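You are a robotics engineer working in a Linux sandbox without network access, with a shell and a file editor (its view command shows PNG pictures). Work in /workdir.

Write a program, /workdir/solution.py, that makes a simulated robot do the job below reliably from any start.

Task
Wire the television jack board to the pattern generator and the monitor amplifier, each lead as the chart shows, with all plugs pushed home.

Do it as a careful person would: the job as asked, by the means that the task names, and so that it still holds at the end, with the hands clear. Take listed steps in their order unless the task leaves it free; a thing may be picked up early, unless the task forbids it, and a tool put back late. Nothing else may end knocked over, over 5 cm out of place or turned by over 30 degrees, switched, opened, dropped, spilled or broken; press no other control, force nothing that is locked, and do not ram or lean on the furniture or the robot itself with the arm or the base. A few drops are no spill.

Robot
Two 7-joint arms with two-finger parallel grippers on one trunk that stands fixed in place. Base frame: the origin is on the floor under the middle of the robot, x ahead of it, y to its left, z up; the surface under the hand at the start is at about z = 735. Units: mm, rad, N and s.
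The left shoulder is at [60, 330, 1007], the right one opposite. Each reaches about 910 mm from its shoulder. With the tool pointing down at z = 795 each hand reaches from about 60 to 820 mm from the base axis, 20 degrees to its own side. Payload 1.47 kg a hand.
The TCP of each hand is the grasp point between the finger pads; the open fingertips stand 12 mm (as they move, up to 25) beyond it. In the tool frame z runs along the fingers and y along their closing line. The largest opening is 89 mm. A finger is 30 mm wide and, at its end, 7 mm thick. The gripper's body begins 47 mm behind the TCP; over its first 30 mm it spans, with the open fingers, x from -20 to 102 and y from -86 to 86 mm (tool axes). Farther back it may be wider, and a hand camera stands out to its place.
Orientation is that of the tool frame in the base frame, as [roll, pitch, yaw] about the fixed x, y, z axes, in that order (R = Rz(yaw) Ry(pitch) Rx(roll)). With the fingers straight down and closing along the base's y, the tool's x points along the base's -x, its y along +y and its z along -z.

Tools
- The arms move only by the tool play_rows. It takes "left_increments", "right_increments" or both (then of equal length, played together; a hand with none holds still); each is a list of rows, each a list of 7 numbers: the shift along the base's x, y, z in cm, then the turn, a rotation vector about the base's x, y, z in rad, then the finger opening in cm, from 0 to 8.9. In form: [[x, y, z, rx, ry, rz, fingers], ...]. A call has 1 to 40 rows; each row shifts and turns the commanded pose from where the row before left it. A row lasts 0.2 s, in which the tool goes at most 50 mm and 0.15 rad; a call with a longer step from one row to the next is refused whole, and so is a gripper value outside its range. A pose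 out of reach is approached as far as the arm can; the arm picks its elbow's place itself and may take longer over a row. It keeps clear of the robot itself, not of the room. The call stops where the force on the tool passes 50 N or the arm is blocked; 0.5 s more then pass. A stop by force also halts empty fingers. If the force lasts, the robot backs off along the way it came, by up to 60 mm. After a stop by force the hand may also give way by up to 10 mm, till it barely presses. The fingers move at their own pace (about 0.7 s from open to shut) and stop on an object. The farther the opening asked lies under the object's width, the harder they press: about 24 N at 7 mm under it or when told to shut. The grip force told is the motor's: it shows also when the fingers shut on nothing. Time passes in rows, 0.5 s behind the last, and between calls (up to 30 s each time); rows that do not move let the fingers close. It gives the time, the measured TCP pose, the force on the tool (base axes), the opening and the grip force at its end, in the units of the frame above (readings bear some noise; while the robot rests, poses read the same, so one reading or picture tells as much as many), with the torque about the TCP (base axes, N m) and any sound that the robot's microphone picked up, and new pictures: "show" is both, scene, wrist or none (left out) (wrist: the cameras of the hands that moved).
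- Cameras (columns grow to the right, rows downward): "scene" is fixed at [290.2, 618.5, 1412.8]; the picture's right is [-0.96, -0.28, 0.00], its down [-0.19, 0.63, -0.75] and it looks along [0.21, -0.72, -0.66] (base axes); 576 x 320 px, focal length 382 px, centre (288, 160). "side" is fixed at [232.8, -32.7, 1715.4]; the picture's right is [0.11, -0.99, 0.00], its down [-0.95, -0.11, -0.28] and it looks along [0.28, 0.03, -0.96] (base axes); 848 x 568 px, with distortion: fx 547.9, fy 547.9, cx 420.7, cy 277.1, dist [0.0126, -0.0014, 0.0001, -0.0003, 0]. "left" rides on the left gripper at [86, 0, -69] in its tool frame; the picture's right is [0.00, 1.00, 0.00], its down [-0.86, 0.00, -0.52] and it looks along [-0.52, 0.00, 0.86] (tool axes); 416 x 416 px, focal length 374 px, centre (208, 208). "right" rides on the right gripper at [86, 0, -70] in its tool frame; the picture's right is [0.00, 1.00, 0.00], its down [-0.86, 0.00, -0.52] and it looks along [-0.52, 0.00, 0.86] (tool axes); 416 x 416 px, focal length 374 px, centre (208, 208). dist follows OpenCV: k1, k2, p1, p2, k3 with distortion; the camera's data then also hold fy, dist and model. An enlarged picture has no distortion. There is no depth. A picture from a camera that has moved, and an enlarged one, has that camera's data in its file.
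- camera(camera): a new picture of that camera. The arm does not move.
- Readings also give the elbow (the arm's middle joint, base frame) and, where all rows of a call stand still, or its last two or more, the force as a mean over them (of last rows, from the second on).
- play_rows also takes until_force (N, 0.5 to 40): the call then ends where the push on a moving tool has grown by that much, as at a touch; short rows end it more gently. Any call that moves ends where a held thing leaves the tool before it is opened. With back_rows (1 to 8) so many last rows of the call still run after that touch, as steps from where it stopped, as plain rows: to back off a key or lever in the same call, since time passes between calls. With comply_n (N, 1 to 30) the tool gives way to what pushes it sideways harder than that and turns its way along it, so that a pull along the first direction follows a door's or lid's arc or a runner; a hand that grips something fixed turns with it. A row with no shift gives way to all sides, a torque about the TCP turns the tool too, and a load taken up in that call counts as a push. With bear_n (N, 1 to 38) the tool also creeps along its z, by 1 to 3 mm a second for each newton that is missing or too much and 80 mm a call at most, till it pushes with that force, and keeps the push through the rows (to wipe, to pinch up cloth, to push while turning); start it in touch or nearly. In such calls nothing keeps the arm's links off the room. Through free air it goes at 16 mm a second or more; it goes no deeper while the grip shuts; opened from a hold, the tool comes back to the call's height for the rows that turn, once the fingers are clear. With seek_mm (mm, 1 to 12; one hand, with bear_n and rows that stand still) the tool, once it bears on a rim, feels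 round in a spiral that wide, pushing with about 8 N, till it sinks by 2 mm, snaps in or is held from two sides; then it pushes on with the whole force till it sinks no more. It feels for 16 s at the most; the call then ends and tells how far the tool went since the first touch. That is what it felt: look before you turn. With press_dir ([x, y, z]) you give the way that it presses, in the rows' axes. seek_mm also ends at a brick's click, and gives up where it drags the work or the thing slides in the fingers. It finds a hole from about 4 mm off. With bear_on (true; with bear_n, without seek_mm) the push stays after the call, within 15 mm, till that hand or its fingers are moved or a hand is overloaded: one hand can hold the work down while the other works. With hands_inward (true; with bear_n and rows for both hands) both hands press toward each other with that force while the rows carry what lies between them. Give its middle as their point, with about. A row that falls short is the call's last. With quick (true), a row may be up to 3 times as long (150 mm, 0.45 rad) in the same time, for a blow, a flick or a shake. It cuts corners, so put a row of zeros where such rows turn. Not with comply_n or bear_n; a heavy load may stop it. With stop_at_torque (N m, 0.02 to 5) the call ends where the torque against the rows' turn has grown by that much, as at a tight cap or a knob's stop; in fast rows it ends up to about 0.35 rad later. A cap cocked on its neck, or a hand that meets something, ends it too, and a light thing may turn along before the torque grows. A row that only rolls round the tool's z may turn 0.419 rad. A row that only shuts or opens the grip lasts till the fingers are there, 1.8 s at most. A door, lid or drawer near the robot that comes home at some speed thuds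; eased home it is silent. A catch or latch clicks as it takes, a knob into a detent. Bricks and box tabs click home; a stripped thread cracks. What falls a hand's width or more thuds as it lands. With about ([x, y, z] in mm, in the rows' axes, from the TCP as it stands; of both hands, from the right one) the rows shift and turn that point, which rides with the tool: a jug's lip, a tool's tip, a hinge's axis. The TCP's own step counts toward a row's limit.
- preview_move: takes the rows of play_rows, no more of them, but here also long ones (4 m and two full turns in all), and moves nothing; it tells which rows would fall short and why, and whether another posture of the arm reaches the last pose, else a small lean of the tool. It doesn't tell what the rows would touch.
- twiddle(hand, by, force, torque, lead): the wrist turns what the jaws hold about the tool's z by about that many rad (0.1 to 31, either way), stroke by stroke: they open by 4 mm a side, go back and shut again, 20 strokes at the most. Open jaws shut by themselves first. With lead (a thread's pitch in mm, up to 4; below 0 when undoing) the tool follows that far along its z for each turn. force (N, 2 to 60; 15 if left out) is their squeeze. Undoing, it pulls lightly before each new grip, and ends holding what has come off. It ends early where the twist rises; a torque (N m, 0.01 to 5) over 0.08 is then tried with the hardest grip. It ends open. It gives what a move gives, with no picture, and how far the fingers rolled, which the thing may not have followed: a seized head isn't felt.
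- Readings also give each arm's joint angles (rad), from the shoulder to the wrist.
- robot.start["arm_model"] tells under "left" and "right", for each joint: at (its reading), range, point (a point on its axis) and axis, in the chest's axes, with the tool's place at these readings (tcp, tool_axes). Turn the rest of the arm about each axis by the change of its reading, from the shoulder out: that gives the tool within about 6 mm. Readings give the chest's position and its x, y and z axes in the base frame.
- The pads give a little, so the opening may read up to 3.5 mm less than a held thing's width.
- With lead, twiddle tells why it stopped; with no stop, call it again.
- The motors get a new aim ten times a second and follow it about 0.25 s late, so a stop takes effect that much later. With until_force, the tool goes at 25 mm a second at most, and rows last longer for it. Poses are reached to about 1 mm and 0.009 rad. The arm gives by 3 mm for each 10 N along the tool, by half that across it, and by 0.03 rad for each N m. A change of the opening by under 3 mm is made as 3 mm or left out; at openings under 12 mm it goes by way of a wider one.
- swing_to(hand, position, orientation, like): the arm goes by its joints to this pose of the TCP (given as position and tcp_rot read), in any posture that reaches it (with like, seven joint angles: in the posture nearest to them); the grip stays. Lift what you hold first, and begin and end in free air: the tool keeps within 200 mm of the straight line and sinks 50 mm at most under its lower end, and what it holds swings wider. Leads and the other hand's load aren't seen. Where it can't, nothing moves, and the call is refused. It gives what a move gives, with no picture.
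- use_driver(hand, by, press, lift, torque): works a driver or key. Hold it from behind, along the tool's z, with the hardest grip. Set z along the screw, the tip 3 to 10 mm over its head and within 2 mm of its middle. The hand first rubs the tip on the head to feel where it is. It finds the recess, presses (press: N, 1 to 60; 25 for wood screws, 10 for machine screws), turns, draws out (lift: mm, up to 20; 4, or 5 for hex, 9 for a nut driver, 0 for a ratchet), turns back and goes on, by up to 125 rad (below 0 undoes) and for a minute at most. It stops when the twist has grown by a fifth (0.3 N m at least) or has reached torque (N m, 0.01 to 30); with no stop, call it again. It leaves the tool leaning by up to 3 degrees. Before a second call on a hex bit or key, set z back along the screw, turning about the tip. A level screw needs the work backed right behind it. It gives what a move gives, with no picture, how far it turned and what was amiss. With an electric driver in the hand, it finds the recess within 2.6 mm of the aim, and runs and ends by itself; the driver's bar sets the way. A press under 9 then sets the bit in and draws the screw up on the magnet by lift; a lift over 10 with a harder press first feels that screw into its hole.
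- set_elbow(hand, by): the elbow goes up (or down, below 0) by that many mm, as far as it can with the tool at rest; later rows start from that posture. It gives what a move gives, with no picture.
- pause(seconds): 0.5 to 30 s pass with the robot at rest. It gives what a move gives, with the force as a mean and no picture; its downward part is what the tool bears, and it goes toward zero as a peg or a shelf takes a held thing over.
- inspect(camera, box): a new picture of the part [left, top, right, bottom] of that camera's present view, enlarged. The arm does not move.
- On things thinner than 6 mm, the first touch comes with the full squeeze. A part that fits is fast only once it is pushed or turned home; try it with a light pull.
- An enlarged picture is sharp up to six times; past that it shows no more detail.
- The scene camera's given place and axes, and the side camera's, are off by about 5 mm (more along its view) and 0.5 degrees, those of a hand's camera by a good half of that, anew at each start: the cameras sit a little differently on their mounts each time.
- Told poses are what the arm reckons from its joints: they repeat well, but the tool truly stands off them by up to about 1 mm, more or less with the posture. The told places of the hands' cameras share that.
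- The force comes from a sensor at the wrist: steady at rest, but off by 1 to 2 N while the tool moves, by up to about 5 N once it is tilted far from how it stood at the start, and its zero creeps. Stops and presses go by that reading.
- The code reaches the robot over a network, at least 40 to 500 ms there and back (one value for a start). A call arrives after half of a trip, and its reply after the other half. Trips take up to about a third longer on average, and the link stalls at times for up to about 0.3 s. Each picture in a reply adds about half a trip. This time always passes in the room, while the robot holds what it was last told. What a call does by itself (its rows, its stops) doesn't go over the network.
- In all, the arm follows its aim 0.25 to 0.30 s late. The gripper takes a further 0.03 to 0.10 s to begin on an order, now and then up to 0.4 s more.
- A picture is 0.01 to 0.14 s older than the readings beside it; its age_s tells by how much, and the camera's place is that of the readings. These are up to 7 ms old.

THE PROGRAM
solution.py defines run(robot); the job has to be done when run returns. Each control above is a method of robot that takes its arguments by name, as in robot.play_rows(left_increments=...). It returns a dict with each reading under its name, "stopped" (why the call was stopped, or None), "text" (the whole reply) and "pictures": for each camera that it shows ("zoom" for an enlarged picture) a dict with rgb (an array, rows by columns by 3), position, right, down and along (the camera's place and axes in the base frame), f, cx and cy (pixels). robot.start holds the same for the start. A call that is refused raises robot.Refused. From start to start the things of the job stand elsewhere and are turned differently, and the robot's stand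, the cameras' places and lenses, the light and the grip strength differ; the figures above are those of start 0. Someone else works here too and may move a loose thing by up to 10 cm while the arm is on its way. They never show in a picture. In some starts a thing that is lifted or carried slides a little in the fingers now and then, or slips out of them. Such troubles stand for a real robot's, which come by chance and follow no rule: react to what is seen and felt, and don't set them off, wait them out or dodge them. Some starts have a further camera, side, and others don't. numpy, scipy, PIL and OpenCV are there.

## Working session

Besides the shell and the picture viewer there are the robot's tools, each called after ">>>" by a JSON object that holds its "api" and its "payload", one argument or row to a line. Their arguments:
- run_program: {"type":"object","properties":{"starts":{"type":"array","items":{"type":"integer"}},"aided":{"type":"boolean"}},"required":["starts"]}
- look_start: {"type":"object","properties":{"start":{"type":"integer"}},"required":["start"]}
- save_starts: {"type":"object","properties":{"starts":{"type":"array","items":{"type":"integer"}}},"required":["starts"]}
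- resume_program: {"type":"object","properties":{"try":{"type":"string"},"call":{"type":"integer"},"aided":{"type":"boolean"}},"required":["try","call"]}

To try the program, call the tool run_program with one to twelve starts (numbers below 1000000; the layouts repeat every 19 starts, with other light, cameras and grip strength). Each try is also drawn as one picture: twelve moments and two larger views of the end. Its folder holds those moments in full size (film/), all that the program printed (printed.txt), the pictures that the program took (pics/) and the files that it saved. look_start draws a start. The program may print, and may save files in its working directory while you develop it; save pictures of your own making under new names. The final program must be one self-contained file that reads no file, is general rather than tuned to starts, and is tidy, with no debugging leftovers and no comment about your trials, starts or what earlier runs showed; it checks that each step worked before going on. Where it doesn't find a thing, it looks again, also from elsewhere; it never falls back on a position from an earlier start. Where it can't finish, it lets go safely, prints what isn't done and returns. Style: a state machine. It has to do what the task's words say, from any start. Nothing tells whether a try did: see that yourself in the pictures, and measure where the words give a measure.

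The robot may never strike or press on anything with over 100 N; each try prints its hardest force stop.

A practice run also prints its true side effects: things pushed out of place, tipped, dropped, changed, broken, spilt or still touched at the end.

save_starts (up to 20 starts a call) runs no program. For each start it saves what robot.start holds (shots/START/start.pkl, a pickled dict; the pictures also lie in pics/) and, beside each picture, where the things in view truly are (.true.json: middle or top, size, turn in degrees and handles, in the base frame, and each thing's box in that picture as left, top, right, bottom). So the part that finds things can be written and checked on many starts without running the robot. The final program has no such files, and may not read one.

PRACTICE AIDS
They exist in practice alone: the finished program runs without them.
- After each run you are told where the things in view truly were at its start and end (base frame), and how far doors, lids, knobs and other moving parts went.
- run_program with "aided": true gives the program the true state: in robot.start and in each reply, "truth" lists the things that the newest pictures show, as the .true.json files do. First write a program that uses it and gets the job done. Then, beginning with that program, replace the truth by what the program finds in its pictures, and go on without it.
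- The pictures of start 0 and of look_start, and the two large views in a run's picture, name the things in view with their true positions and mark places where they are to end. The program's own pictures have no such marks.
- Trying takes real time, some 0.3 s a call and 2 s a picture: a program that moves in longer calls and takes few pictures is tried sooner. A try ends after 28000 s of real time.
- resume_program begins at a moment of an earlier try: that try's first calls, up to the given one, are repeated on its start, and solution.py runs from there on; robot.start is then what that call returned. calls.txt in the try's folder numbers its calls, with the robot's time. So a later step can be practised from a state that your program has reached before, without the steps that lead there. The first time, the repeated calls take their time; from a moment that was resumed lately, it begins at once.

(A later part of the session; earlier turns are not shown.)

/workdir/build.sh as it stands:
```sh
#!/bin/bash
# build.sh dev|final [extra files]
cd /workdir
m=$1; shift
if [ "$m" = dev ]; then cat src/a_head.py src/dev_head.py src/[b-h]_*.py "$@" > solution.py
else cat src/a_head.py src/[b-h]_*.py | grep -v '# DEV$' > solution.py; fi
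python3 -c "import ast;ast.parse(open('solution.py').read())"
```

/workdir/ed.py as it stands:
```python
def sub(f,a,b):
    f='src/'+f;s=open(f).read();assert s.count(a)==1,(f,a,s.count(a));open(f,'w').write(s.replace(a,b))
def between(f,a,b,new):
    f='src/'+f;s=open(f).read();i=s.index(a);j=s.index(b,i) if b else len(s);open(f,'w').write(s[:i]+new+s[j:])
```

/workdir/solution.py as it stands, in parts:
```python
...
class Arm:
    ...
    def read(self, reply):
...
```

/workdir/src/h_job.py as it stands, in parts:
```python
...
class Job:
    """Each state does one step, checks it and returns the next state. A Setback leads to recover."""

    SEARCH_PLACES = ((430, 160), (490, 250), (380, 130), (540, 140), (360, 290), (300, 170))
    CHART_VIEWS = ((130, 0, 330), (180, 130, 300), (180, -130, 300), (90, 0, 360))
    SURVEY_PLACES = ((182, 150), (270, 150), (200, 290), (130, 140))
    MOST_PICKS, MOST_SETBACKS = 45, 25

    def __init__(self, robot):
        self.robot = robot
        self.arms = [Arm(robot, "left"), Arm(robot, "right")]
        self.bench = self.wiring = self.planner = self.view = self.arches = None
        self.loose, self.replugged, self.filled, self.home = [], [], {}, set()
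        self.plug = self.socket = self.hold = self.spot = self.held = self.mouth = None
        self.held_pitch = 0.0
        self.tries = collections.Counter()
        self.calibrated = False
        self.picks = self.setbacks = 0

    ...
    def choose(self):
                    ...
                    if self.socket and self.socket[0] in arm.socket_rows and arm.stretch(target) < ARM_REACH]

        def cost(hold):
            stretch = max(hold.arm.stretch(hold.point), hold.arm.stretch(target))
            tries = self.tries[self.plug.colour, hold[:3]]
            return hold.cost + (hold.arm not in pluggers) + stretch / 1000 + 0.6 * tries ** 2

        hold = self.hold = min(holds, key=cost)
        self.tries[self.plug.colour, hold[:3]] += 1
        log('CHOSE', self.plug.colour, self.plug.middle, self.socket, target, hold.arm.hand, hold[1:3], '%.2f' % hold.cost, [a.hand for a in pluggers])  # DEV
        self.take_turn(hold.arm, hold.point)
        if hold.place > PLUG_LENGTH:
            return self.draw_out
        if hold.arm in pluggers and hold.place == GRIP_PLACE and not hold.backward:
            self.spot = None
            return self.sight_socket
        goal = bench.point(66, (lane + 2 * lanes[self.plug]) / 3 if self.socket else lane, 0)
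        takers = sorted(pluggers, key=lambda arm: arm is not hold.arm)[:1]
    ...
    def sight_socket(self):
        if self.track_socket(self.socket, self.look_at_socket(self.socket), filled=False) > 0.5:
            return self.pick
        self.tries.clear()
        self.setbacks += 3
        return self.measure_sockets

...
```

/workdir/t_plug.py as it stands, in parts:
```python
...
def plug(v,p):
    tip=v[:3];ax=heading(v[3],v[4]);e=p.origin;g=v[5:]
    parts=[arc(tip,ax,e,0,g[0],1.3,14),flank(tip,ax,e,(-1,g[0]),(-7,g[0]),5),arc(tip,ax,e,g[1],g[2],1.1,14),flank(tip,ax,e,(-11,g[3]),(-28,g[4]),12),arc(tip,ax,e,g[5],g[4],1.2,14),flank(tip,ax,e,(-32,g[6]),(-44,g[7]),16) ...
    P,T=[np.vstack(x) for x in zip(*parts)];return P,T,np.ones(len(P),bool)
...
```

```bash
cd /workdir; python3 rep.py 023 40; grep -n "^== unplug\|JUDGE\|DROP\|CHOSE\|SETBACK" runs/023_start50/log.txt | cut -c1-120 | awk '!/JUDGE/ || $(NF-1)<7'
```

```text
023_start40 grip 23.9 Fmax 20 picks 25 lay 5 draw 3 snap 13 pop 1 press 0 judge 5.6..10.4 q0.33 q lying 0.61 held 0.78 ahead 0.94 calib 0.95
     166 DROP half ('AV OUT', 'VIDEO')
     421 DROP retry
     422 INSERTED ('AV OUT', 'L') False False (0, 0) [ 8.12  0.19 -0.05] [-0.3 -0.4 -2.2]
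     423 r t=432.3 [653.2 -20.  808.7] [ 0.4  3.5{'heard': 'pop'}
     437 INSERTED ('AV OUT', 'L') True True (0, 1.3) [ 8.07  0.09 -0.07] [ 0.1 -0.3 -3.4]
     669 DROP half ('AV IN', 'L')
     694 DRAW left [600.19  63.97 752.37] 0.31
     734 SETBACK something lies under the fingers
     763 SETBACK something lies under the fingers
     792 SETBACK something lies under the fingers
     822 SETBACK something lies under the fingers
     851 SETBACK something lies under the fingers
     880 SETBACK something lies under the fingers
     895 DRAW left [490.13  31.27 752.37] 0.67
     920 DRAW left [487.62  41.14 752.37] 0.52
     1325 DROP half ('AV OUT', 'R')
023_start50 grip 27.8 Fmax 20 picks 33 lay 5 draw 10 snap 13 pop 1 press 0 judge -0.6..7.9 q0.39 q lying 0.64 held 0.72 ahead 0.88 calib 0.94
     173 DROP half ('AV OUT', 'VIDEO')
     368 DROP retry
     369 INSERTED ('GENERATOR', 'VIDEO') False False (0, 0) [ 7.06 -0.03  0.43] [-0.5 -1.  -0.3]
     370 l t=344.0 [603.7 154.6 808.8] [-0.1 -0.4{'heard': 'pop'}
     387 INSERTED ('GENERATOR', 'VIDEO') True True (0, 1.3) [ 7.12 -0.04  0.58] [ 0.8 -1.3 -2.9]
     585 DROP half ('AV IN', 'L')
     663 DRAW right [528.78 -48.74 752.37] 0.09
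     706 SETBACK something lies under the fingers
     738 SETBACK something lies under the fingers
     771 SETBACK something lies under the fingers
     803 SETBACK something lies under the fingers
     832 SETBACK something lies under the fingers
     862 SETBACK something lies under the fingers
     891 SETBACK something lies under the fingers
     920 SETBACK something lies under the fingers
     935 DRAW right [509.69 -40.6  752.37] 0.13
     961 DRAW left [481.15 -41.25 752.37] 0.28
     1040 SETBACK something lies under the fingers
     1148 SETBACK something lies under the fingers
     1177 SETBACK something lies under the fingers
     1206 SETBACK something lies under the fingers
     1235 SETBACK something lies under the fingers
     1264 SETBACK something lies under the fingers
     1279 DRAW right [522.18  33.06 752.37] 0.32
     1287 SETBACK the fingers did not close on the cord alone
     1303 DRAW right [529.85  31.8  752.37] 0.32
     1311 SETBACK the fingers did not close on the cord alone
     1342 SETBACK something lies under the fingers
     1357 DRAW left [522.82  25.19 752.37] 0.35
     1365 SETBACK the fingers did not close on the cord alone
     1381 DRAW left [528.07  24.22 752.37] 0.35
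     1389 SETBACK the fingers did not close on the cord alone
     1405 DRAW right [553.45  30.88 752.37] 0.20
     1413 SETBACK the fingers did not close on the cord alone
     1429 DRAW left [554.33  31.78 752.37] 0.20
     1439 SETBACK the fingers did not close on the cord alone
     1455 DRAW right [507.57  11.93 752.37] 0.50
     1836 DROP half ('MONITOR', 'R')
131:CHOSE green [ 575.13 -102.4   752.37] ('AV OUT', 'VIDEO') [617.19 -92.94 746.57] right (24.0, False) 0.00 ['left', '
173:DROP half ('AV OUT', 'VIDEO')
184:JUDGE ('AV OUT', 'VIDEO') 3.47 0.70
185:== unplug
233:CHOSE grey [573.63 -38.4  752.37] ('AV OUT', 'L') [ 617.13 -120.94  746.57] right (24.0, False) 0.00 ['right']
309:CHOSE yellow [574.63 113.6  752.37] ('GENERATOR', 'VIDEO') [617.66 153.82 746.57] left (24.0, False) 0.00 ['left']
368:DROP retry
426:CHOSE grey [573.63   5.6  752.37] None [617.27 -50.48 746.57] right (24.0, False) 0.00 []
465:CHOSE yellow [574.63  68.6  752.37] ('AV IN', 'VIDEO') [617.38   6.85 746.57] left (24.0, False) 0.00 ['right', 'lef
541:CHOSE white [ 573.63 -210.9   752.37] ('AV IN', 'L') [617.32 -21.15 746.57] right (24.0, False) 0.00 ['left', 'right
585:DROP half ('AV IN', 'L')
596:JUDGE ('AV IN', 'L') -0.59 0.39
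620:CHOSE white [ 564.13 -248.9   752.37] ('GENERATOR', 'L') [617.6  121.82 746.57] right (24.0, False) 0.00 ['left']
658:CHOSE white [618.63 -27.4  752.37] ('AV IN', 'L') [617.32 -21.15 746.57] right (np.float64(111.6), False) 6.40 ['rig
683:CHOSE white [554.63 -34.4  752.37] ('AV IN', 'L') [617.32 -21.15 746.57] right (24.0, False) 6.12 ['right', 'left']
706:SETBACK something lies under the fingers
716:CHOSE white [553.63 -33.4  752.37] ('AV IN', 'L') [617.32 -21.15 746.57] left (24.0, False) 6.14 ['right', 'left']
738:SETBACK something lies under the fingers
748:CHOSE white [553.63 -33.4  752.37] ('AV IN', 'L') [617.32 -21.15 746.57] right (24.0, False) 6.14 ['left', 'right']
771:SETBACK something lies under the fingers
781:CHOSE white [553.63 -33.4  752.37] ('AV IN', 'L') [617.32 -21.15 746.57] left (24.0, False) 6.14 ['right', 'left']
803:SETBACK something lies under the fingers
813:CHOSE white [553.63 -33.4  752.37] ('AV IN', 'L') [617.32 -21.15 746.57] right (15.0, False) 7.68 ['left', 'right']
832:SETBACK something lies under the fingers
842:CHOSE white [553.63 -32.9  752.37] ('AV IN', 'L') [617.32 -21.15 746.57] left (15.0, False) 7.68 ['right', 'left']
862:SETBACK something lies under the fingers
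872:CHOSE white [553.63 -33.4  752.37] ('AV IN', 'L') [617.32 -21.15 746.57] right (6.0, False) 7.86 ['left', 'right']
891:SETBACK something lies under the fingers
901:CHOSE white [554.63 -34.4  752.37] ('AV IN', 'L') [617.32 -21.15 746.57] left (6.0, False) 7.86 ['right', 'left']
920:SETBACK something lies under the fingers
930:CHOSE white [553.63 -33.4  752.37] ('AV IN', 'L') [617.32 -21.15 746.57] right (np.float64(63.6), False) 7.88 ['left
956:CHOSE white [524.63 -31.4  752.37] ('AV IN', 'L') [617.32 -21.15 746.57] left (np.float64(63.6), False) 6.27 ['right
982:CHOSE white [492.13 -28.4  752.37] ('AV IN', 'L') [617.32 -21.15 746.57] right (38.0, False) 5.20 ['left', 'right']
1021:CHOSE grey [598.13  33.6  752.37] None [617.28 -46.44 746.57] right (38.0, False) 7.78 []
1040:SETBACK something lies under the fingers
1050:CHOSE red [575.63 177.6  752.37] ('GENERATOR', 'R') [617.54  89.82 746.57] left (24.0, False) 0.00 ['left']
1129:CHOSE grey [597.63  33.6  752.37] None [617.28 -46.44 746.57] right (38.0, False) 7.78 []
1148:SETBACK something lies under the fingers
1158:CHOSE grey [597.63  33.6  752.37] None [617.28 -46.44 746.57] left (38.0, False) 7.78 []
1177:SETBACK something lies under the fingers
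1187:CHOSE grey [597.13  32.6  752.37] None [617.27 -47.44 746.57] right (38.0, False) 7.78 []
1206:SETBACK something lies under the fingers
1216:CHOSE grey [597.63  32.6  752.37] None [617.27 -47.44 746.57] left (38.0, False) 7.78 []
1235:SETBACK something lies under the fingers
1245:CHOSE grey [597.13  32.6  752.37] None [617.27 -47.44 746.57] right (38.0, False) 7.78 []
1264:SETBACK something lies under the fingers
1274:CHOSE grey [597.63  32.6  752.37] None [617.27 -47.44 746.57] right (np.float64(95.6), False) 10.16 []
1287:SETBACK the fingers did not close on the cord alone
1298:CHOSE grey [597.13  33.6  752.37] None [617.28 -46.44 746.57] right (np.float64(87.6), False) 8.98 []
1311:SETBACK the fingers did not close on the cord alone
1322:CHOSE grey [596.13  32.6  752.37] None [617.27 -47.44 746.57] left (38.0, False) 7.78 []
1342:SETBACK something lies under the fingers
1352:CHOSE grey [597.63  32.6  752.37] None [617.27 -47.44 746.57] left (np.float64(95.6), False) 10.01 []
1365:SETBACK the fingers did not close on the cord alone
1376:CHOSE grey [595.13  31.6  752.37] None [617.27 -48.44 746.57] left (np.float64(87.6), False) 8.75 []
1389:SETBACK the fingers did not close on the cord alone
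1400:CHOSE grey [597.63  31.6  752.37] None [617.27 -48.44 746.57] right (np.float64(63.6), False) 10.29 []
1413:SETBACK the fingers did not close on the cord alone
1424:CHOSE grey [598.63  31.6  752.37] None [617.27 -48.43 746.57] left (np.float64(63.6), False) 10.29 []
1439:SETBACK the fingers did not close on the cord alone
1450:CHOSE grey [595.63  31.6  752.37] None [617.27 -48.44 746.57] right (np.float64(111.6), False) 10.06 []
1475:CHOSE grey [554.63  19.1  752.37] None [617.28 -45.02 746.57] right (6.0, False) 1.86 []
1518:CHOSE white [530.13  35.1  752.37] ('AV IN', 'L') [617.32 -21.15 746.57] right (24.0, False) 2.57 ['right', 'left']
1597:CHOSE white [ 510.13 -181.9   752.37] ('GENERATOR', 'L') [617.6  121.82 746.57] right (24.0, False) 3.23 ['left']
1639:CHOSE green [ 575.63 -147.4   752.37] ('MONITOR', 'VIDEO') [ 616.8  -294.35  746.57] right (24.0, False) 0.00 ['rig
1717:CHOSE grey [569.63 -48.9  752.37] ('MONITOR', 'L') [ 616.93 -230.35  746.57] right (24.0, False) 0.00 ['right']
1793:CHOSE blue [ 574.63 -317.4   752.37] ('MONITOR', 'R') [ 616.86 -262.35  746.57] right (24.0, False) 0.00 ['right']
1836:DROP half ('MONITOR', 'R')
1847:JUDGE ('MONITOR', 'R') 2.44 0.64
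1848:== unplug
1894:CHOSE blue [ 575.63 -362.4   752.37] ('AV OUT', 'R') [ 617.08 -148.94  746.57] right (24.0, False) 0.00 ['right']
1969:CHOSE white [577.63  36.1  752.37] ('GENERATOR', 'L') [617.6  121.82 746.57] left (24.0, False) 0.00 ['left']
2050:CHOSE red [576.63 221.6  752.37] ('AV IN', 'R') [617.27 -49.15 746.57] left (24.0, False) 0.00 ['left', 'right']
```

```bash
cd /workdir && cat > /tmp/e4.py <<'E'
from ed import *
J='h_job.py'
sub(J,'''        self.tries = collections.Counter()
''','''        self.tried = []
''')
sub(J,'''            tries = self.tries[self.plug.colour, hold[:3]]
            return hold.cost + (hold.arm not in pluggers) + stretch / 1000 + 0.6 * tries ** 2
''','''            tries = sum(max(1 - np.linalg.norm(hold.point - other.point) / 18, 0) * (1 + 0.1 * (hold.arm is other.arm))
                        for other in self.tried)
            return hold.cost + (hold.arm not in pluggers) + stretch / 1000 + 0.9 * tries ** 2
''')
sub(J,"        self.tries[self.plug.colour, hold[:3]] += 1\n","        self.tried.append(hold)\n")
s=open('src/'+J).read().replace('self.tries.clear()','self.tried.clear()').replace('MOST_PICKS, MOST_SETBACKS = 45, 25','MOST_PICKS, MOST_SETBACKS = 60, 36');open('src/'+J,'w').write(s)
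E
PYTHONPATH=. python3 /tmp/e4.py && ./build.sh dev && grep -n "tries" solution.py
```

```text
1196:            tries = sum(max(1 - np.linalg.norm(hold.point - other.point) / 18, 0) * (1 + 0.1 * (hold.arm is other.arm))
1198:            return hold.cost + (hold.arm not in pluggers) + stretch / 1000 + 0.9 * tries ** 2
```

>>> {"api": "run_program", "payload": {
  "starts": [58,59,61,62,63,64,65,66,70,72,73,74]
}}

```text
start 58: the program ran to its end; ended at 1433 s after 754 calls; force stops 0; side effects: none; picture: runs/024_start58/film.png
truly, at the start (base frame, mm): yellow patch lead middle [398.0, 192.0, 748.0]; yellow patch plug middle [523.0, 214.0, 752.0], turned -90.0 degrees; yellow patch plug middle [523.0, 170.0, 752.0], turned -90.0 degrees; white patch lead middle [398.0, -132.0, 748.0]; white patch plug middle [522.0, -110.0, 752.0], turned -90.0 degrees; white patch plug middle [522.0, -154.0, 752.0], turned -90.0 degrees; red patch lead middle [398.0, 300.0, 748.0]; red patch plug middle [523.0, 322.0, 752.0], turned -90.0 degrees; red patch plug middle [523.0, 278.0, 752.0], turned -90.0 degrees; green patch lead middle [398.0, -24.0, 748.0]; green patch plug middle [522.0, -2.0, 752.0], turned -90.0 degrees; green patch plug middle [522.0, -46.0, 752.0], turned -90.0 degrees; grey patch lead middle [398.0, 84.0, 748.0]; grey patch plug middle [523.0, 106.0, 752.0], turned -90.0 degrees; grey patch plug middle [523.0, 62.0, 752.0], turned -90.0 degrees; blue patch lead middle [398.0, -240.0, 748.0]
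truly, at the end (base frame, mm): yellow patch lead middle [456.0, 184.0, 765.0]; yellow patch plug middle [573.0, 255.0, 788.0], turned -90.0 degrees; yellow patch plug middle [573.0, 108.0, 788.0], turned -90.0 degrees; white patch lead middle [466.0, 152.0, 768.0]; white patch plug middle [573.0, 80.0, 788.0], turned -90.0 degrees; white patch plug middle [573.0, 223.0, 788.0], turned -90.0 degrees; red patch lead middle [464.0, 121.0, 768.0]; red patch plug middle [573.0, 52.0, 788.0], turned -90.0 degrees; red patch plug middle [573.0, 191.0, 788.0], turned -90.0 degrees; green patch lead middle [461.0, -91.0, 767.0]; green patch plug middle [573.0, 8.0, 788.0], turned -90.0 degrees; green patch plug middle [573.0, -195.0, 788.0], turned -90.0 degrees; grey patch lead middle [460.0, -71.0, 768.0]; grey patch plug middle [573.0, -131.0, 788.0], turned -90.0 degrees; grey patch plug middle [573.0, -20.0, 788.0], turned -90.0 degrees; blue patch lead middle [462.0, -105.0, 766.0]
All twelve plugs are home.

start 59: the program ran to its end; ended at 1506 s after 778 calls; force stops 0; side effects: none; picture: runs/024_start59/film.png
truly, at the start (base frame, mm): yellow patch lead middle [498.0, 192.0, 748.0]; yellow patch plug middle [623.0, 214.0, 752.0], turned -90.0 degrees; yellow patch plug middle [623.0, 170.0, 752.0], turned -90.0 degrees; white patch lead middle [498.0, -132.0, 748.0]; white patch plug middle [622.0, -110.0, 752.0], turned -90.0 degrees; white patch plug middle [622.0, -154.0, 752.0], turned -90.0 degrees; red patch lead middle [498.0, 300.0, 748.0]; red patch plug middle [623.0, 322.0, 752.0], turned -90.0 degrees; red patch plug middle [623.0, 278.0, 752.0], turned -90.0 degrees; green patch lead middle [498.0, -24.0, 748.0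]; green patch plug middle [622.0, -2.0, 752.0], turned -90.0 degrees; green patch plug middle [622.0, -46.0, 752.0], turned -90.0 degrees; grey patch lead middle [498.0, 84.0, 748.0]; grey patch plug middle [623.0, 106.0, 752.0], turned -90.0 degrees; grey patch plug middle [623.0, 62.0, 752.0], turned -90.0 degrees; blue patch lead middle [498.0, -240.0, 748.0]
truly, at the end (base frame, mm): yellow patch lead middle [555.0, 184.0, 766.0]; yellow patch plug middle [673.0, 255.0, 788.0], turned -90.0 degrees; yellow patch plug middle [673.0, 108.0, 788.0], turned -90.0 degrees; white patch lead middle [565.0, 148.0, 767.0]; white patch plug middle [673.0, 80.0, 788.0], turned -90.0 degrees; white patch plug middle [673.0, 223.0, 788.0], turned -90.0 degrees; red patch lead middle [564.0, 121.0, 768.0]; red patch plug middle [673.0, 52.0, 788.0], turned -90.0 degrees; red patch plug middle [673.0, 191.0, 788.0], turned -90.0 degrees; green patch lead middle [561.0, -92.0, 767.0]; green patch plug middle [673.0, 8.0, 788.0], turned -90.0 degrees; green patch plug middle [673.0, -195.0, 788.0], turned -90.0 degrees; grey patch lead middle [560.0, -71.0, 768.0]; grey patch plug middle [673.0, -131.0, 788.0], turned -90.0 degrees; grey patch plug middle [673.0, -20.0, 788.0], turned -90.0 degrees; blue patch lead middle [562.0, -104.0, 766.0]
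All twelve plugs are home.

start 61: the program ran to its end; ended at 1339 s after 762 calls; force stops 0; side effects: none; picture: runs/024_start61/film.png
truly, at the start (base frame, mm): yellow patch lead middle [398.0, 142.0, 748.0]; yellow patch plug middle [523.0, 164.0, 752.0], turned -90.0 degrees; yellow patch plug middle [523.0, 120.0, 752.0], turned -90.0 degrees; white patch lead middle [398.0, -182.0, 748.0]; white patch plug middle [522.0, -160.0, 752.0], turned -90.0 degrees; white patch plug middle [522.0, -204.0, 752.0], turned -90.0 degrees; red patch lead middle [398.0, 250.0, 748.0]; red patch plug middle [523.0, 272.0, 752.0], turned -90.0 degrees; red patch plug middle [523.0, 228.0, 752.0], turned -90.0 degrees; green patch lead middle [398.0, -74.0, 748.0]; green patch plug middle [522.0, -52.0, 752.0], turned -90.0 degrees; green patch plug middle [522.0, -96.0, 752.0], turned -90.0 degrees; grey patch lead middle [398.0, 34.0, 748.0]; grey patch plug middle [523.0, 56.0, 752.0], turned -90.0 degrees; grey patch plug middle [522.0, 12.0, 752.0], turned -90.0 degrees; blue patch lead middle [398.0, -290.0, 748.0]
truly, at the end (base frame, mm): yellow patch lead middle [455.0, 134.0, 766.0]; yellow patch plug middle [573.0, 205.0, 788.0], turned -90.0 degrees; yellow patch plug middle [573.0, 58.0, 788.0], turned -90.0 degrees; white patch lead middle [466.0, 98.0, 766.0]; white patch plug middle [573.0, 30.0, 788.0], turned -90.0 degrees; white patch plug middle [573.0, 173.0, 788.0], turned -90.0 degrees; red patch lead middle [464.0, 71.0, 768.0]; red patch plug middle [573.0, 2.0, 788.0], turned -90.0 degrees; red patch plug middle [573.0, 141.0, 788.0], turned -90.0 degrees; green patch lead middle [461.0, -141.0, 767.0];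 green patch plug middle [573.0, -42.0, 788.0], turned -90.0 degrees; green patch plug middle [573.0, -245.0, 788.0], turned -90.0 degrees; grey patch lead middle [460.0, -121.0, 767.0]; grey patch plug middle [573.0, -181.0, 788.0], turned -90.0 degrees; grey patch plug middle [573.0, -70.0, 788.0], turned -90.0 degrees; blue patch lead middle [462.0, -155.0, 766.0]
All twelve plugs are home.

start 62: the program ran to its end; ended at 1515 s after 757 calls; force stops 0; side effects: none; picture: runs/024_start62/film.png
truly, at the start (base frame, mm): yellow patch lead middle [348.0, 242.0, 748.0]; yellow patch plug middle [473.0, 264.0, 752.0], turned -90.0 degrees; yellow patch plug middle [473.0, 220.0, 752.0], turned -90.0 degrees; white patch lead middle [348.0, -82.0, 748.0]; white patch plug middle [472.0, -60.0, 752.0], turned -90.0 degrees; white patch plug middle [472.0, -104.0, 752.0], turned -90.0 degrees; red patch lead middle [348.0, 350.0, 748.0]; red patch plug middle [473.0, 372.0, 752.0], turned -90.0 degrees; red patch plug middle [473.0, 328.0, 752.0], turned -90.0 degrees; green patch lead middle [348.0, 26.0, 748.0]; green patch plug middle [473.0, 48.0, 752.0], turned -90.0 degrees; green patch plug middle [472.0, 4.0, 752.0], turned -90.0 degrees; grey patch lead middle [348.0, 134.0, 748.0]; grey patch plug middle [473.0, 156.0, 752.0], turned -90.0 degrees; grey patch plug middle [473.0, 112.0, 752.0], turned -90.0 degrees; blue patch lead middle [348.0, -190.0, 748.0]
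truly, at the end (base frame, mm): yellow patch lead middle [405.0, 234.0, 765.0]; yellow patch plug middle [523.0, 305.0, 788.0], turned -90.0 degrees; yellow patch plug middle [524.0, 158.0, 788.0], turned -90.0 degrees; white patch lead middle [416.0, 199.0, 766.0]; white patch plug middle [524.0, 130.0, 788.0], turned -90.0 degrees; white patch plug middle [523.0, 273.0, 788.0], turned -90.0 degrees; red patch lead middle [414.0, 172.0, 768.0]; red patch plug middle [523.0, 102.0, 788.0], turned -90.0 degrees; red patch plug middle [523.0, 241.0, 788.0], turned -90.0 degrees; green patch lead middle [411.0, -41.0, 767.0]; green patch plug middle [523.0, 58.0, 788.0], turned -90.0 degrees; green patch plug middle [523.0, -145.0, 788.0], turned -90.0 degrees; grey patch lead middle [411.0, -21.0, 768.0]; grey patch plug middle [523.0, -81.0, 788.0], turned -90.0 degrees; grey patch plug middle [523.0, 30.0, 788.0], turned -90.0 degrees; blue patch lead middle [412.0, -55.0, 766.0]
All twelve plugs are home.

start 63: the program ran to its end; ended at 1467 s after 775 calls; force stops 0; side effects: none; picture: runs/024_start63/film.png
truly, at the start (base frame, mm): yellow patch lead middle [398.0, 92.0, 748.0]; yellow patch plug middle [523.0, 114.0, 752.0], turned -90.0 degrees; yellow patch plug middle [523.0, 70.0, 752.0], turned -90.0 degrees; white patch lead middle [398.0, -232.0, 748.0]; white patch plug middle [522.0, -210.0, 752.0], turned -90.0 degrees; white patch plug middle [522.0, -254.0, 752.0], turned -90.0 degrees; red patch lead middle [398.0, 200.0, 748.0]; red patch plug middle [523.0, 222.0, 752.0], turned -90.0 degrees; red patch plug middle [523.0, 178.0, 752.0], turned -90.0 degrees; green patch lead middle [398.0, -124.0, 748.0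]; green patch plug middle [522.0, -102.0, 752.0], turned -90.0 degrees; green patch plug middle [522.0, -146.0, 752.0], turned -90.0 degrees; grey patch lead middle [398.0, -16.0, 748.0]; grey patch plug middle [522.0, 6.0, 752.0], turned -90.0 degrees; grey patch plug middle [522.0, -38.0, 752.0], turned -90.0 degrees; blue patch lead middle [398.0, -340.0, 748.0]
truly, at the end (base frame, mm): yellow patch lead middle [455.0, 84.0, 766.0]; yellow patch plug middle [573.0, 155.0, 788.0], turned -90.0 degrees; yellow patch plug middle [573.0, 8.0, 788.0], turned -90.0 degrees; white patch lead middle [466.0, 48.0, 766.0]; white patch plug middle [573.0, -20.0, 788.0], turned -90.0 degrees; white patch plug middle [573.0, 123.0, 788.0], turned -90.0 degrees; red patch lead middle [464.0, 21.0, 768.0]; red patch plug middle [573.0, -48.0, 788.0], turned -90.0 degrees; red patch plug middle [573.0, 91.0, 788.0], turned -90.0 degrees; green patch lead middle [461.0, -191.0, 767.0]; green patch plug middle [573.0, -92.0, 788.0], turned -90.0 degrees; green patch plug middle [573.0, -295.0, 788.0], turned -90.0 degrees; grey patch lead middle [461.0, -171.0, 768.0]; grey patch plug middle [573.0, -231.0, 788.0], turned -90.0 degrees; grey patch plug middle [573.0, -120.0, 788.0], turned -90.0 degrees; blue patch lead middle [462.0, -205.0, 766.0]
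All twelve plugs are home.

start 64: the program ran to its end; ended at 1244 s after 720 calls; force stops 0; side effects: none; picture: runs/024_start64/film.png
truly, at the start (base frame, mm): yellow patch lead middle [398.0, 92.0, 748.0]; yellow patch plug middle [522.0, 114.0, 752.0], turned -90.0 degrees; yellow patch plug middle [522.0, 70.0, 752.0], turned -90.0 degrees; white patch lead middle [398.0, -232.0, 748.0]; white patch plug middle [522.0, -210.0, 752.0], turned -90.0 degrees; white patch plug middle [522.0, -254.0, 752.0], turned -90.0 degrees; red patch lead middle [398.0, 200.0, 748.0]; red patch plug middle [522.0, 222.0, 752.0], turned -90.0 degrees; red patch plug middle [522.0, 178.0, 752.0], turned -90.0 degrees; green patch lead middle [398.0, -124.0, 748.0]; green patch plug middle [522.0, -102.0, 752.0], turned -90.0 degrees; green patch plug middle [522.0, -146.0, 752.0], turned -90.0 degrees; grey patch lead middle [398.0, -16.0, 748.0]; grey patch plug middle [522.0, 6.0, 752.0], turned -90.0 degrees; grey patch plug middle [522.0, -38.0, 752.0], turned -90.0 degrees; blue patch lead middle [398.0, -340.0, 748.0]
truly, at the end (base frame, mm): yellow patch lead middle [455.0, 84.0, 765.0]; yellow patch plug middle [573.0, 155.0, 788.0], turned -90.0 degrees; yellow patch plug middle [573.0, 8.0, 788.0], turned -90.0 degrees; white patch lead middle [466.0, 50.0, 766.0]; white patch plug middle [573.0, -20.0, 788.0], turned -90.0 degrees; white patch plug middle [573.0, 123.0, 788.0], turned -90.0 degrees; red patch lead middle [464.0, 21.0, 768.0]; red patch plug middle [573.0, -48.0, 788.0], turned -90.0 degrees; red patch plug middle [573.0, 91.0, 788.0], turned -90.0 degrees; green patch lead middle [461.0, -191.0, 767.0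]; green patch plug middle [573.0, -92.0, 788.0], turned -90.0 degrees; green patch plug middle [573.0, -295.0, 788.0], turned -90.0 degrees; grey patch lead middle [460.0, -171.0, 768.0]; grey patch plug middle [573.0, -231.0, 788.0], turned -90.0 degrees; grey patch plug middle [573.0, -120.0, 788.0], turned -90.0 degrees; blue patch lead middle [462.0, -204.0, 766.0]
All twelve plugs are home.

start 65: the program ran to its end; ended at 1338 s after 793 calls; force stops 0; side effects: none; picture: runs/024_start65/film.png
truly, at the start (base frame, mm): yellow patch lead middle [398.0, 192.0, 748.0]; yellow patch plug middle [523.0, 214.0, 752.0], turned -90.0 degrees; yellow patch plug middle [523.0, 170.0, 752.0], turned -90.0 degrees; white patch lead middle [398.0, -132.0, 748.0]; white patch plug middle [522.0, -110.0, 752.0], turned -90.0 degrees; white patch plug middle [522.0, -154.0, 752.0], turned -90.0 degrees; red patch lead middle [398.0, 300.0, 748.0]; red patch plug middle [523.0, 322.0, 752.0], turned -90.0 degrees; red patch plug middle [523.0, 278.0, 752.0], turned -90.0 degrees; green patch lead middle [398.0, -24.0, 748.0]; green patch plug middle [522.0, -2.0, 752.0], turned -90.0 degrees; green patch plug middle [522.0, -46.0, 752.0], turned -90.0 degrees; grey patch lead middle [398.0, 84.0, 748.0]; grey patch plug middle [523.0, 106.0, 752.0], turned -90.0 degrees; grey patch plug middle [523.0, 62.0, 752.0], turned -90.0 degrees; blue patch lead middle [398.0, -240.0, 748.0]
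truly, at the end (base frame, mm): yellow patch lead middle [455.0, 185.0, 766.0]; yellow patch plug middle [573.0, 255.0, 788.0], turned -90.0 degrees; yellow patch plug middle [573.0, 108.0, 788.0], turned -90.0 degrees; white patch lead middle [466.0, 148.0, 767.0]; white patch plug middle [573.0, 80.0, 788.0], turned -90.0 degrees; white patch plug middle [573.0, 223.0, 788.0], turned -90.0 degrees; red patch lead middle [464.0, 121.0, 769.0]; red patch plug middle [573.0, 52.0, 788.0], turned -90.0 degrees; red patch plug middle [573.0, 191.0, 788.0], turned -90.0 degrees; green patch lead middle [461.0, -91.0, 767.0]; green patch plug middle [573.0, 8.0, 788.0], turned -90.0 degrees; green patch plug middle [573.0, -195.0, 788.0], turned -90.0 degrees; grey patch lead middle [460.0, -71.0, 768.0]; grey patch plug middle [573.0, -131.0, 788.0], turned -90.0 degrees; grey patch plug middle [573.0, -20.0, 788.0], turned -90.0 degrees; blue patch lead middle [462.0, -104.0, 766.0]
All twelve plugs are home.

start 66: the program ran to its end; ended at 1406 s after 747 calls; force stops 0; side effects: none; picture: runs/024_start66/film.png
truly, at the start (base frame, mm): yellow patch lead middle [448.0, 242.0, 748.0]; yellow patch plug middle [573.0, 264.0, 752.0], turned -90.0 degrees; yellow patch plug middle [573.0, 220.0, 752.0], turned -90.0 degrees; white patch lead middle [448.0, -82.0, 748.0]; white patch plug middle [572.0, -60.0, 752.0], turned -90.0 degrees; white patch plug middle [572.0, -104.0, 752.0], turned -90.0 degrees; red patch lead middle [448.0, 350.0, 748.0]; red patch plug middle [573.0, 372.0, 752.0], turned -90.0 degrees; red patch plug middle [573.0, 328.0, 752.0], turned -90.0 degrees; green patch lead middle [448.0, 26.0, 748.0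]; green patch plug middle [573.0, 48.0, 752.0], turned -90.0 degrees; green patch plug middle [572.0, 4.0, 752.0], turned -90.0 degrees; grey patch lead middle [448.0, 134.0, 748.0]; grey patch plug middle [573.0, 156.0, 752.0], turned -90.0 degrees; grey patch plug middle [573.0, 112.0, 752.0], turned -90.0 degrees; blue patch lead middle [448.0, -190.0, 748.0]
truly, at the end (base frame, mm): yellow patch lead middle [505.0, 234.0, 766.0]; yellow patch plug middle [623.0, 305.0, 788.0], turned -90.0 degrees; yellow patch plug middle [623.0, 158.0, 788.0], turned -90.0 degrees; white patch lead middle [516.0, 198.0, 766.0]; white patch plug middle [623.0, 130.0, 788.0], turned -90.0 degrees; white patch plug middle [623.0, 273.0, 788.0], turned -90.0 degrees; red patch lead middle [514.0, 171.0, 768.0]; red patch plug middle [623.0, 102.0, 788.0], turned -90.0 degrees; red patch plug middle [623.0, 241.0, 788.0], turned -90.0 degrees; green patch lead middle [511.0, -42.0, 767.0]; green patch plug middle [623.0, 58.0, 788.0], turned -90.0 degrees; green patch plug middle [623.0, -145.0, 788.0], turned -90.0 degrees; grey patch lead middle [511.0, -21.0, 767.0]; grey patch plug middle [623.0, -81.0, 788.0], turned -90.0 degrees; grey patch plug middle [623.0, 30.0, 788.0], turned -90.0 degrees; blue patch lead middle [512.0, -55.0, 766.0]
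All twelve plugs are home.

start 70: the program ran to its end; ended at 1309 s after 775 calls; force stops 0; side effects: none; picture: runs/024_start70/film.png
truly, at the start (base frame, mm): yellow patch lead middle [448.0, 92.0, 748.0]; yellow patch plug middle [573.0, 114.0, 752.0], turned -90.0 degrees; yellow patch plug middle [573.0, 70.0, 752.0], turned -90.0 degrees; white patch lead middle [448.0, -232.0, 748.0]; white patch plug middle [572.0, -210.0, 752.0], turned -90.0 degrees; white patch plug middle [572.0, -254.0, 752.0], turned -90.0 degrees; red patch lead middle [448.0, 200.0, 748.0]; red patch plug middle [573.0, 222.0, 752.0], turned -90.0 degrees; red patch plug middle [573.0, 178.0, 752.0], turned -90.0 degrees; green patch lead middle [448.0, -124.0, 748.0]; green patch plug middle [572.0, -102.0, 752.0], turned -90.0 degrees; green patch plug middle [572.0, -146.0, 752.0], turned -90.0 degrees; grey patch lead middle [448.0, -16.0, 748.0]; grey patch plug middle [572.0, 6.0, 752.0], turned -90.0 degrees; grey patch plug middle [572.0, -38.0, 752.0], turned -90.0 degrees; blue patch lead middle [448.0, -340.0, 748.0]
truly, at the end (base frame, mm): yellow patch lead middle [505.0, 84.0, 765.0]; yellow patch plug middle [623.0, 155.0, 788.0], turned -90.0 degrees; yellow patch plug middle [623.0, 8.0, 788.0], turned -90.0 degrees; white patch lead middle [520.0, 55.0, 768.0]; white patch plug middle [623.0, -20.0, 788.0], turned -90.0 degrees; white patch plug middle [623.0, 123.0, 788.0], turned -90.0 degrees; red patch lead middle [514.0, 21.0, 768.0]; red patch plug middle [623.0, -48.0, 788.0], turned -90.0 degrees; red patch plug middle [623.0, 91.0, 788.0], turned -90.0 degrees; green patch lead middle [511.0, -191.0, 767.0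]; green patch plug middle [623.0, -92.0, 788.0], turned -90.0 degrees; green patch plug middle [623.0, -295.0, 788.0], turned -90.0 degrees; grey patch lead middle [510.0, -172.0, 768.0]; grey patch plug middle [623.0, -231.0, 788.0], turned -90.0 degrees; grey patch plug middle [623.0, -120.0, 788.0], turned -90.0 degrees; blue patch lead middle [511.0, -205.0, 766.0]
All twelve plugs are home.

start 72: the program ran to its end; ended at 1676 s after 784 calls; force stops 0; side effects: none; picture: runs/024_start72/film.png
truly, at the start (base frame, mm): yellow patch lead middle [498.0, 192.0, 748.0]; yellow patch plug middle [623.0, 214.0, 752.0], turned -90.0 degrees; yellow patch plug middle [623.0, 170.0, 752.0], turned -90.0 degrees; white patch lead middle [498.0, -132.0, 748.0]; white patch plug middle [622.0, -110.0, 752.0], turned -90.0 degrees; white patch plug middle [622.0, -154.0, 752.0], turned -90.0 degrees; red patch lead middle [498.0, 300.0, 748.0]; red patch plug middle [623.0, 322.0, 752.0], turned -90.0 degrees; red patch plug middle [623.0, 278.0, 752.0], turned -90.0 degrees; green patch lead middle [498.0, -24.0, 748.0]; green patch plug middle [622.0, -2.0, 752.0], turned -90.0 degrees; green patch plug middle [622.0, -46.0, 752.0], turned -90.0 degrees; grey patch lead middle [498.0, 84.0, 748.0]; grey patch plug middle [623.0, 106.0, 752.0], turned -90.0 degrees; grey patch plug middle [623.0, 62.0, 752.0], turned -90.0 degrees; blue patch lead middle [498.0, -240.0, 748.0]
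truly, at the end (base frame, mm): yellow patch lead middle [555.0, 184.0, 766.0]; yellow patch plug middle [673.0, 255.0, 788.0], turned -90.0 degrees; yellow patch plug middle [674.0, 108.0, 788.0], turned -90.0 degrees; white patch lead middle [566.0, 148.0, 766.0]; white patch plug middle [674.0, 80.0, 788.0], turned -90.0 degrees; white patch plug middle [673.0, 223.0, 788.0], turned -90.0 degrees; red patch lead middle [565.0, 121.0, 768.0]; red patch plug middle [674.0, 52.0, 788.0], turned -90.0 degrees; red patch plug middle [673.0, 191.0, 788.0], turned -90.0 degrees; green patch lead middle [561.0, -91.0, 767.0]; green patch plug middle [674.0, 8.0, 788.0], turned -90.0 degrees; green patch plug middle [673.0, -195.0, 788.0], turned -90.0 degrees; grey patch lead middle [561.0, -71.0, 767.0]; grey patch plug middle [673.0, -131.0, 788.0], turned -90.0 degrees; grey patch plug middle [674.0, -20.0, 788.0], turned -90.0 degrees; blue patch lead middle [562.0, -104.0, 766.0]
All twelve plugs are home.

start 73: the program ran to its end; ended at 1415 s after 775 calls; force stops 0; side effects: none; picture: runs/024_start73/film.png
truly, at the start (base frame, mm): yellow patch lead middle [498.0, 142.0, 748.0]; yellow patch plug middle [623.0, 164.0, 752.0], turned -90.0 degrees; yellow patch plug middle [623.0, 120.0, 752.0], turned -90.0 degrees; white patch lead middle [498.0, -182.0, 748.0]; white patch plug middle [622.0, -160.0, 752.0], turned -90.0 degrees; white patch plug middle [622.0, -204.0, 752.0], turned -90.0 degrees; red patch lead middle [498.0, 250.0, 748.0]; red patch plug middle [623.0, 272.0, 752.0], turned -90.0 degrees; red patch plug middle [623.0, 228.0, 752.0], turned -90.0 degrees; green patch lead middle [498.0, -74.0, 748.0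]; green patch plug middle [622.0, -52.0, 752.0], turned -90.0 degrees; green patch plug middle [622.0, -96.0, 752.0], turned -90.0 degrees; grey patch lead middle [498.0, 34.0, 748.0]; grey patch plug middle [623.0, 56.0, 752.0], turned -90.0 degrees; grey patch plug middle [622.0, 12.0, 752.0], turned -90.0 degrees; blue patch lead middle [498.0, -290.0, 748.0]
truly, at the end (base frame, mm): yellow patch lead middle [555.0, 134.0, 765.0]; yellow patch plug middle [673.0, 205.0, 788.0], turned -90.0 degrees; yellow patch plug middle [673.0, 58.0, 788.0], turned -90.0 degrees; white patch lead middle [566.0, 102.0, 768.0]; white patch plug middle [673.0, 30.0, 788.0], turned -90.0 degrees; white patch plug middle [673.0, 173.0, 788.0], turned -90.0 degrees; red patch lead middle [563.0, 72.0, 769.0]; red patch plug middle [673.0, 2.0, 788.0], turned -90.0 degrees; red patch plug middle [673.0, 141.0, 788.0], turned -90.0 degrees; green patch lead middle [561.0, -141.0, 767.0]; green patch plug middle [673.0, -42.0, 788.0], turned -90.0 degrees; green patch plug middle [673.0, -245.0, 788.0], turned -90.0 degrees; grey patch lead middle [560.0, -121.0, 768.0]; grey patch plug middle [673.0, -181.0, 788.0], turned -90.0 degrees; grey patch plug middle [673.0, -70.0, 788.0], turned -90.0 degrees; blue patch lead middle [561.0, -155.0, 767.0]
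All twelve plugs are home.

start 74: the program ran to its end; ended at 1459 s after 763 calls; force stops 0; side effects: none; picture: runs/024_start74/film.png
truly, at the start (base frame, mm): yellow patch lead middle [495.0, 195.0, 748.0]; yellow patch plug middle [619.0, 218.0, 752.0], turned -90.0 degrees; yellow patch plug middle [619.0, 174.0, 752.0], turned -90.0 degrees; white patch lead middle [496.0, -129.0, 748.0]; white patch plug middle [621.0, -106.0, 752.0], turned -90.0 degrees; white patch plug middle [621.0, -150.0, 752.0], turned -90.0 degrees; red patch lead middle [494.0, 303.0, 748.0]; red patch plug middle [619.0, 326.0, 752.0], turned -90.0 degrees; red patch plug middle [619.0, 282.0, 752.0], turned -90.0 degrees; green patch lead middle [496.0, -21.0, 748.0]; green patch plug middle [620.0, 2.0, 752.0], turned -90.0 degrees; green patch plug middle [621.0, -42.0, 752.0], turned -90.0 degrees; grey patch lead middle [495.0, 87.0, 748.0]; grey patch plug middle [620.0, 110.0, 752.0], turned -90.0 degrees; grey patch plug middle [620.0, 66.0, 752.0], turned -90.0 degrees; blue patch lead middle [497.0, -237.0, 748.0]
truly, at the end (base frame, mm): yellow patch lead middle [552.0, 189.0, 765.0]; yellow patch plug middle [669.0, 259.0, 788.0], turned -90.0 degrees; yellow patch plug middle [671.0, 112.0, 788.0], turned -90.0 degrees; white patch lead middle [563.0, 153.0, 766.0]; white patch plug middle [671.0, 84.0, 788.0], turned -90.0 degrees; white patch plug middle [670.0, 227.0, 788.0], turned -90.0 degrees; red patch lead middle [562.0, 124.0, 768.0]; red patch plug middle [671.0, 56.0, 788.0], turned -90.0 degrees; red patch plug middle [670.0, 195.0, 788.0], turned -90.0 degrees; green patch lead middle [559.0, -88.0, 767.0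]; green patch plug middle [671.0, 12.0, 788.0], turned -90.0 degrees; green patch plug middle [671.0, -191.0, 788.0], turned -90.0 degrees; grey patch lead middle [559.0, -67.0, 768.0]; grey patch plug middle [671.0, -127.0, 788.0], turned -90.0 degrees; grey patch plug middle [671.0, -16.0, 788.0], turned -90.0 degrees; blue patch lead middle [560.0, -101.0, 766.0]
All twelve plugs are home.
```

```bash
cd /workdir; cp -r src src_024; python3 rep.py 024 12; grep -h WIRING runs/024*/log.txt | cut -c1-12 | sort | uniq -c; grep -h "^held" runs/024*/log.txt | awk '$(NF-1)>4 || $(NF-1)<-3' | wc -l
```

```text
024_start58 grip 27.9 Fmax 19 picks 14 lay 2 draw 0 snap 12 pop 0 press 0 judge 7.3..7.6 q0.82 q lying 0.62 held 0.71 ahead 0.89 calib 0.97
024_start59 grip 27.9 Fmax 20 picks 16 lay 4 draw 0 snap 12 pop 0 press 0 judge 7.2..7.6 q0.79 q lying 0.71 held 0.75 ahead 0.86 calib 0.90
024_start61 grip 27.8 Fmax 20 picks 14 lay 2 draw 0 snap 12 pop 0 press 0 judge 7.3..7.6 q0.86 q lying 0.69 held 0.76 ahead 0.86 calib 0.82
024_start62 grip 27.9 Fmax 20 picks 14 lay 2 draw 0 snap 12 pop 0 press 0 judge 7.3..7.7 q0.80 q lying 0.68 held 0.75 ahead 0.86 calib 0.95
024_start63 grip 27.9 Fmax 19 picks 14 lay 2 draw 0 snap 12 pop 0 press 0 judge 7.3..7.6 q0.83 q lying 0.68 held 0.78 ahead 0.90 calib 0.96
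024_start64 grip 27.9 Fmax 20 picks 13 lay 1 draw 0 snap 12 pop 0 press 0 judge 7.3..7.6 q0.86 q lying 0.71 held 0.82 ahead 0.85 calib 0.89
024_start65 grip 27.9 Fmax 19 picks 15 lay 3 draw 0 snap 12 pop 0 press 0 judge 7.2..7.6 q0.84 q lying 0.63 held 0.78 ahead 0.86 calib 0.72
024_start66 grip 21.9 Fmax 20 picks 14 lay 2 draw 0 snap 12 pop 0 press 0 judge 7.3..7.8 q0.84 q lying 0.57 held 0.72 ahead 0.91 calib 0.96
024_start70 grip 27.9 Fmax 20 picks 15 lay 3 draw 0 snap 12 pop 0 press 0 judge 7.3..7.6 q0.83 q lying 0.64 held 0.74 ahead 0.79 calib 0.91
024_start72 grip 27.9 Fmax 23 picks 16 lay 4 draw 0 snap 12 pop 0 press 0 judge 7.2..7.6 q0.84 q lying 0.61 held 0.75 ahead 0.84 calib 0.95
024_start73 grip 27.9 Fmax 21 picks 16 lay 3 draw 0 snap 12 pop 0 press 0 judge 7.3..7.6 q0.85 q lying 0.71 held 0.80 ahead 0.88 calib 0.76
     869 SETBACK the plug slid in the fingers
024_start74 grip 27.9 Fmax 21 picks 15 lay 3 draw 0 snap 12 pop 0 press 0 judge 7.3..7.6 q0.86 q lying 0.58 held 0.79 ahead 0.85 calib 0.95
     12 WIRING True 
2
```

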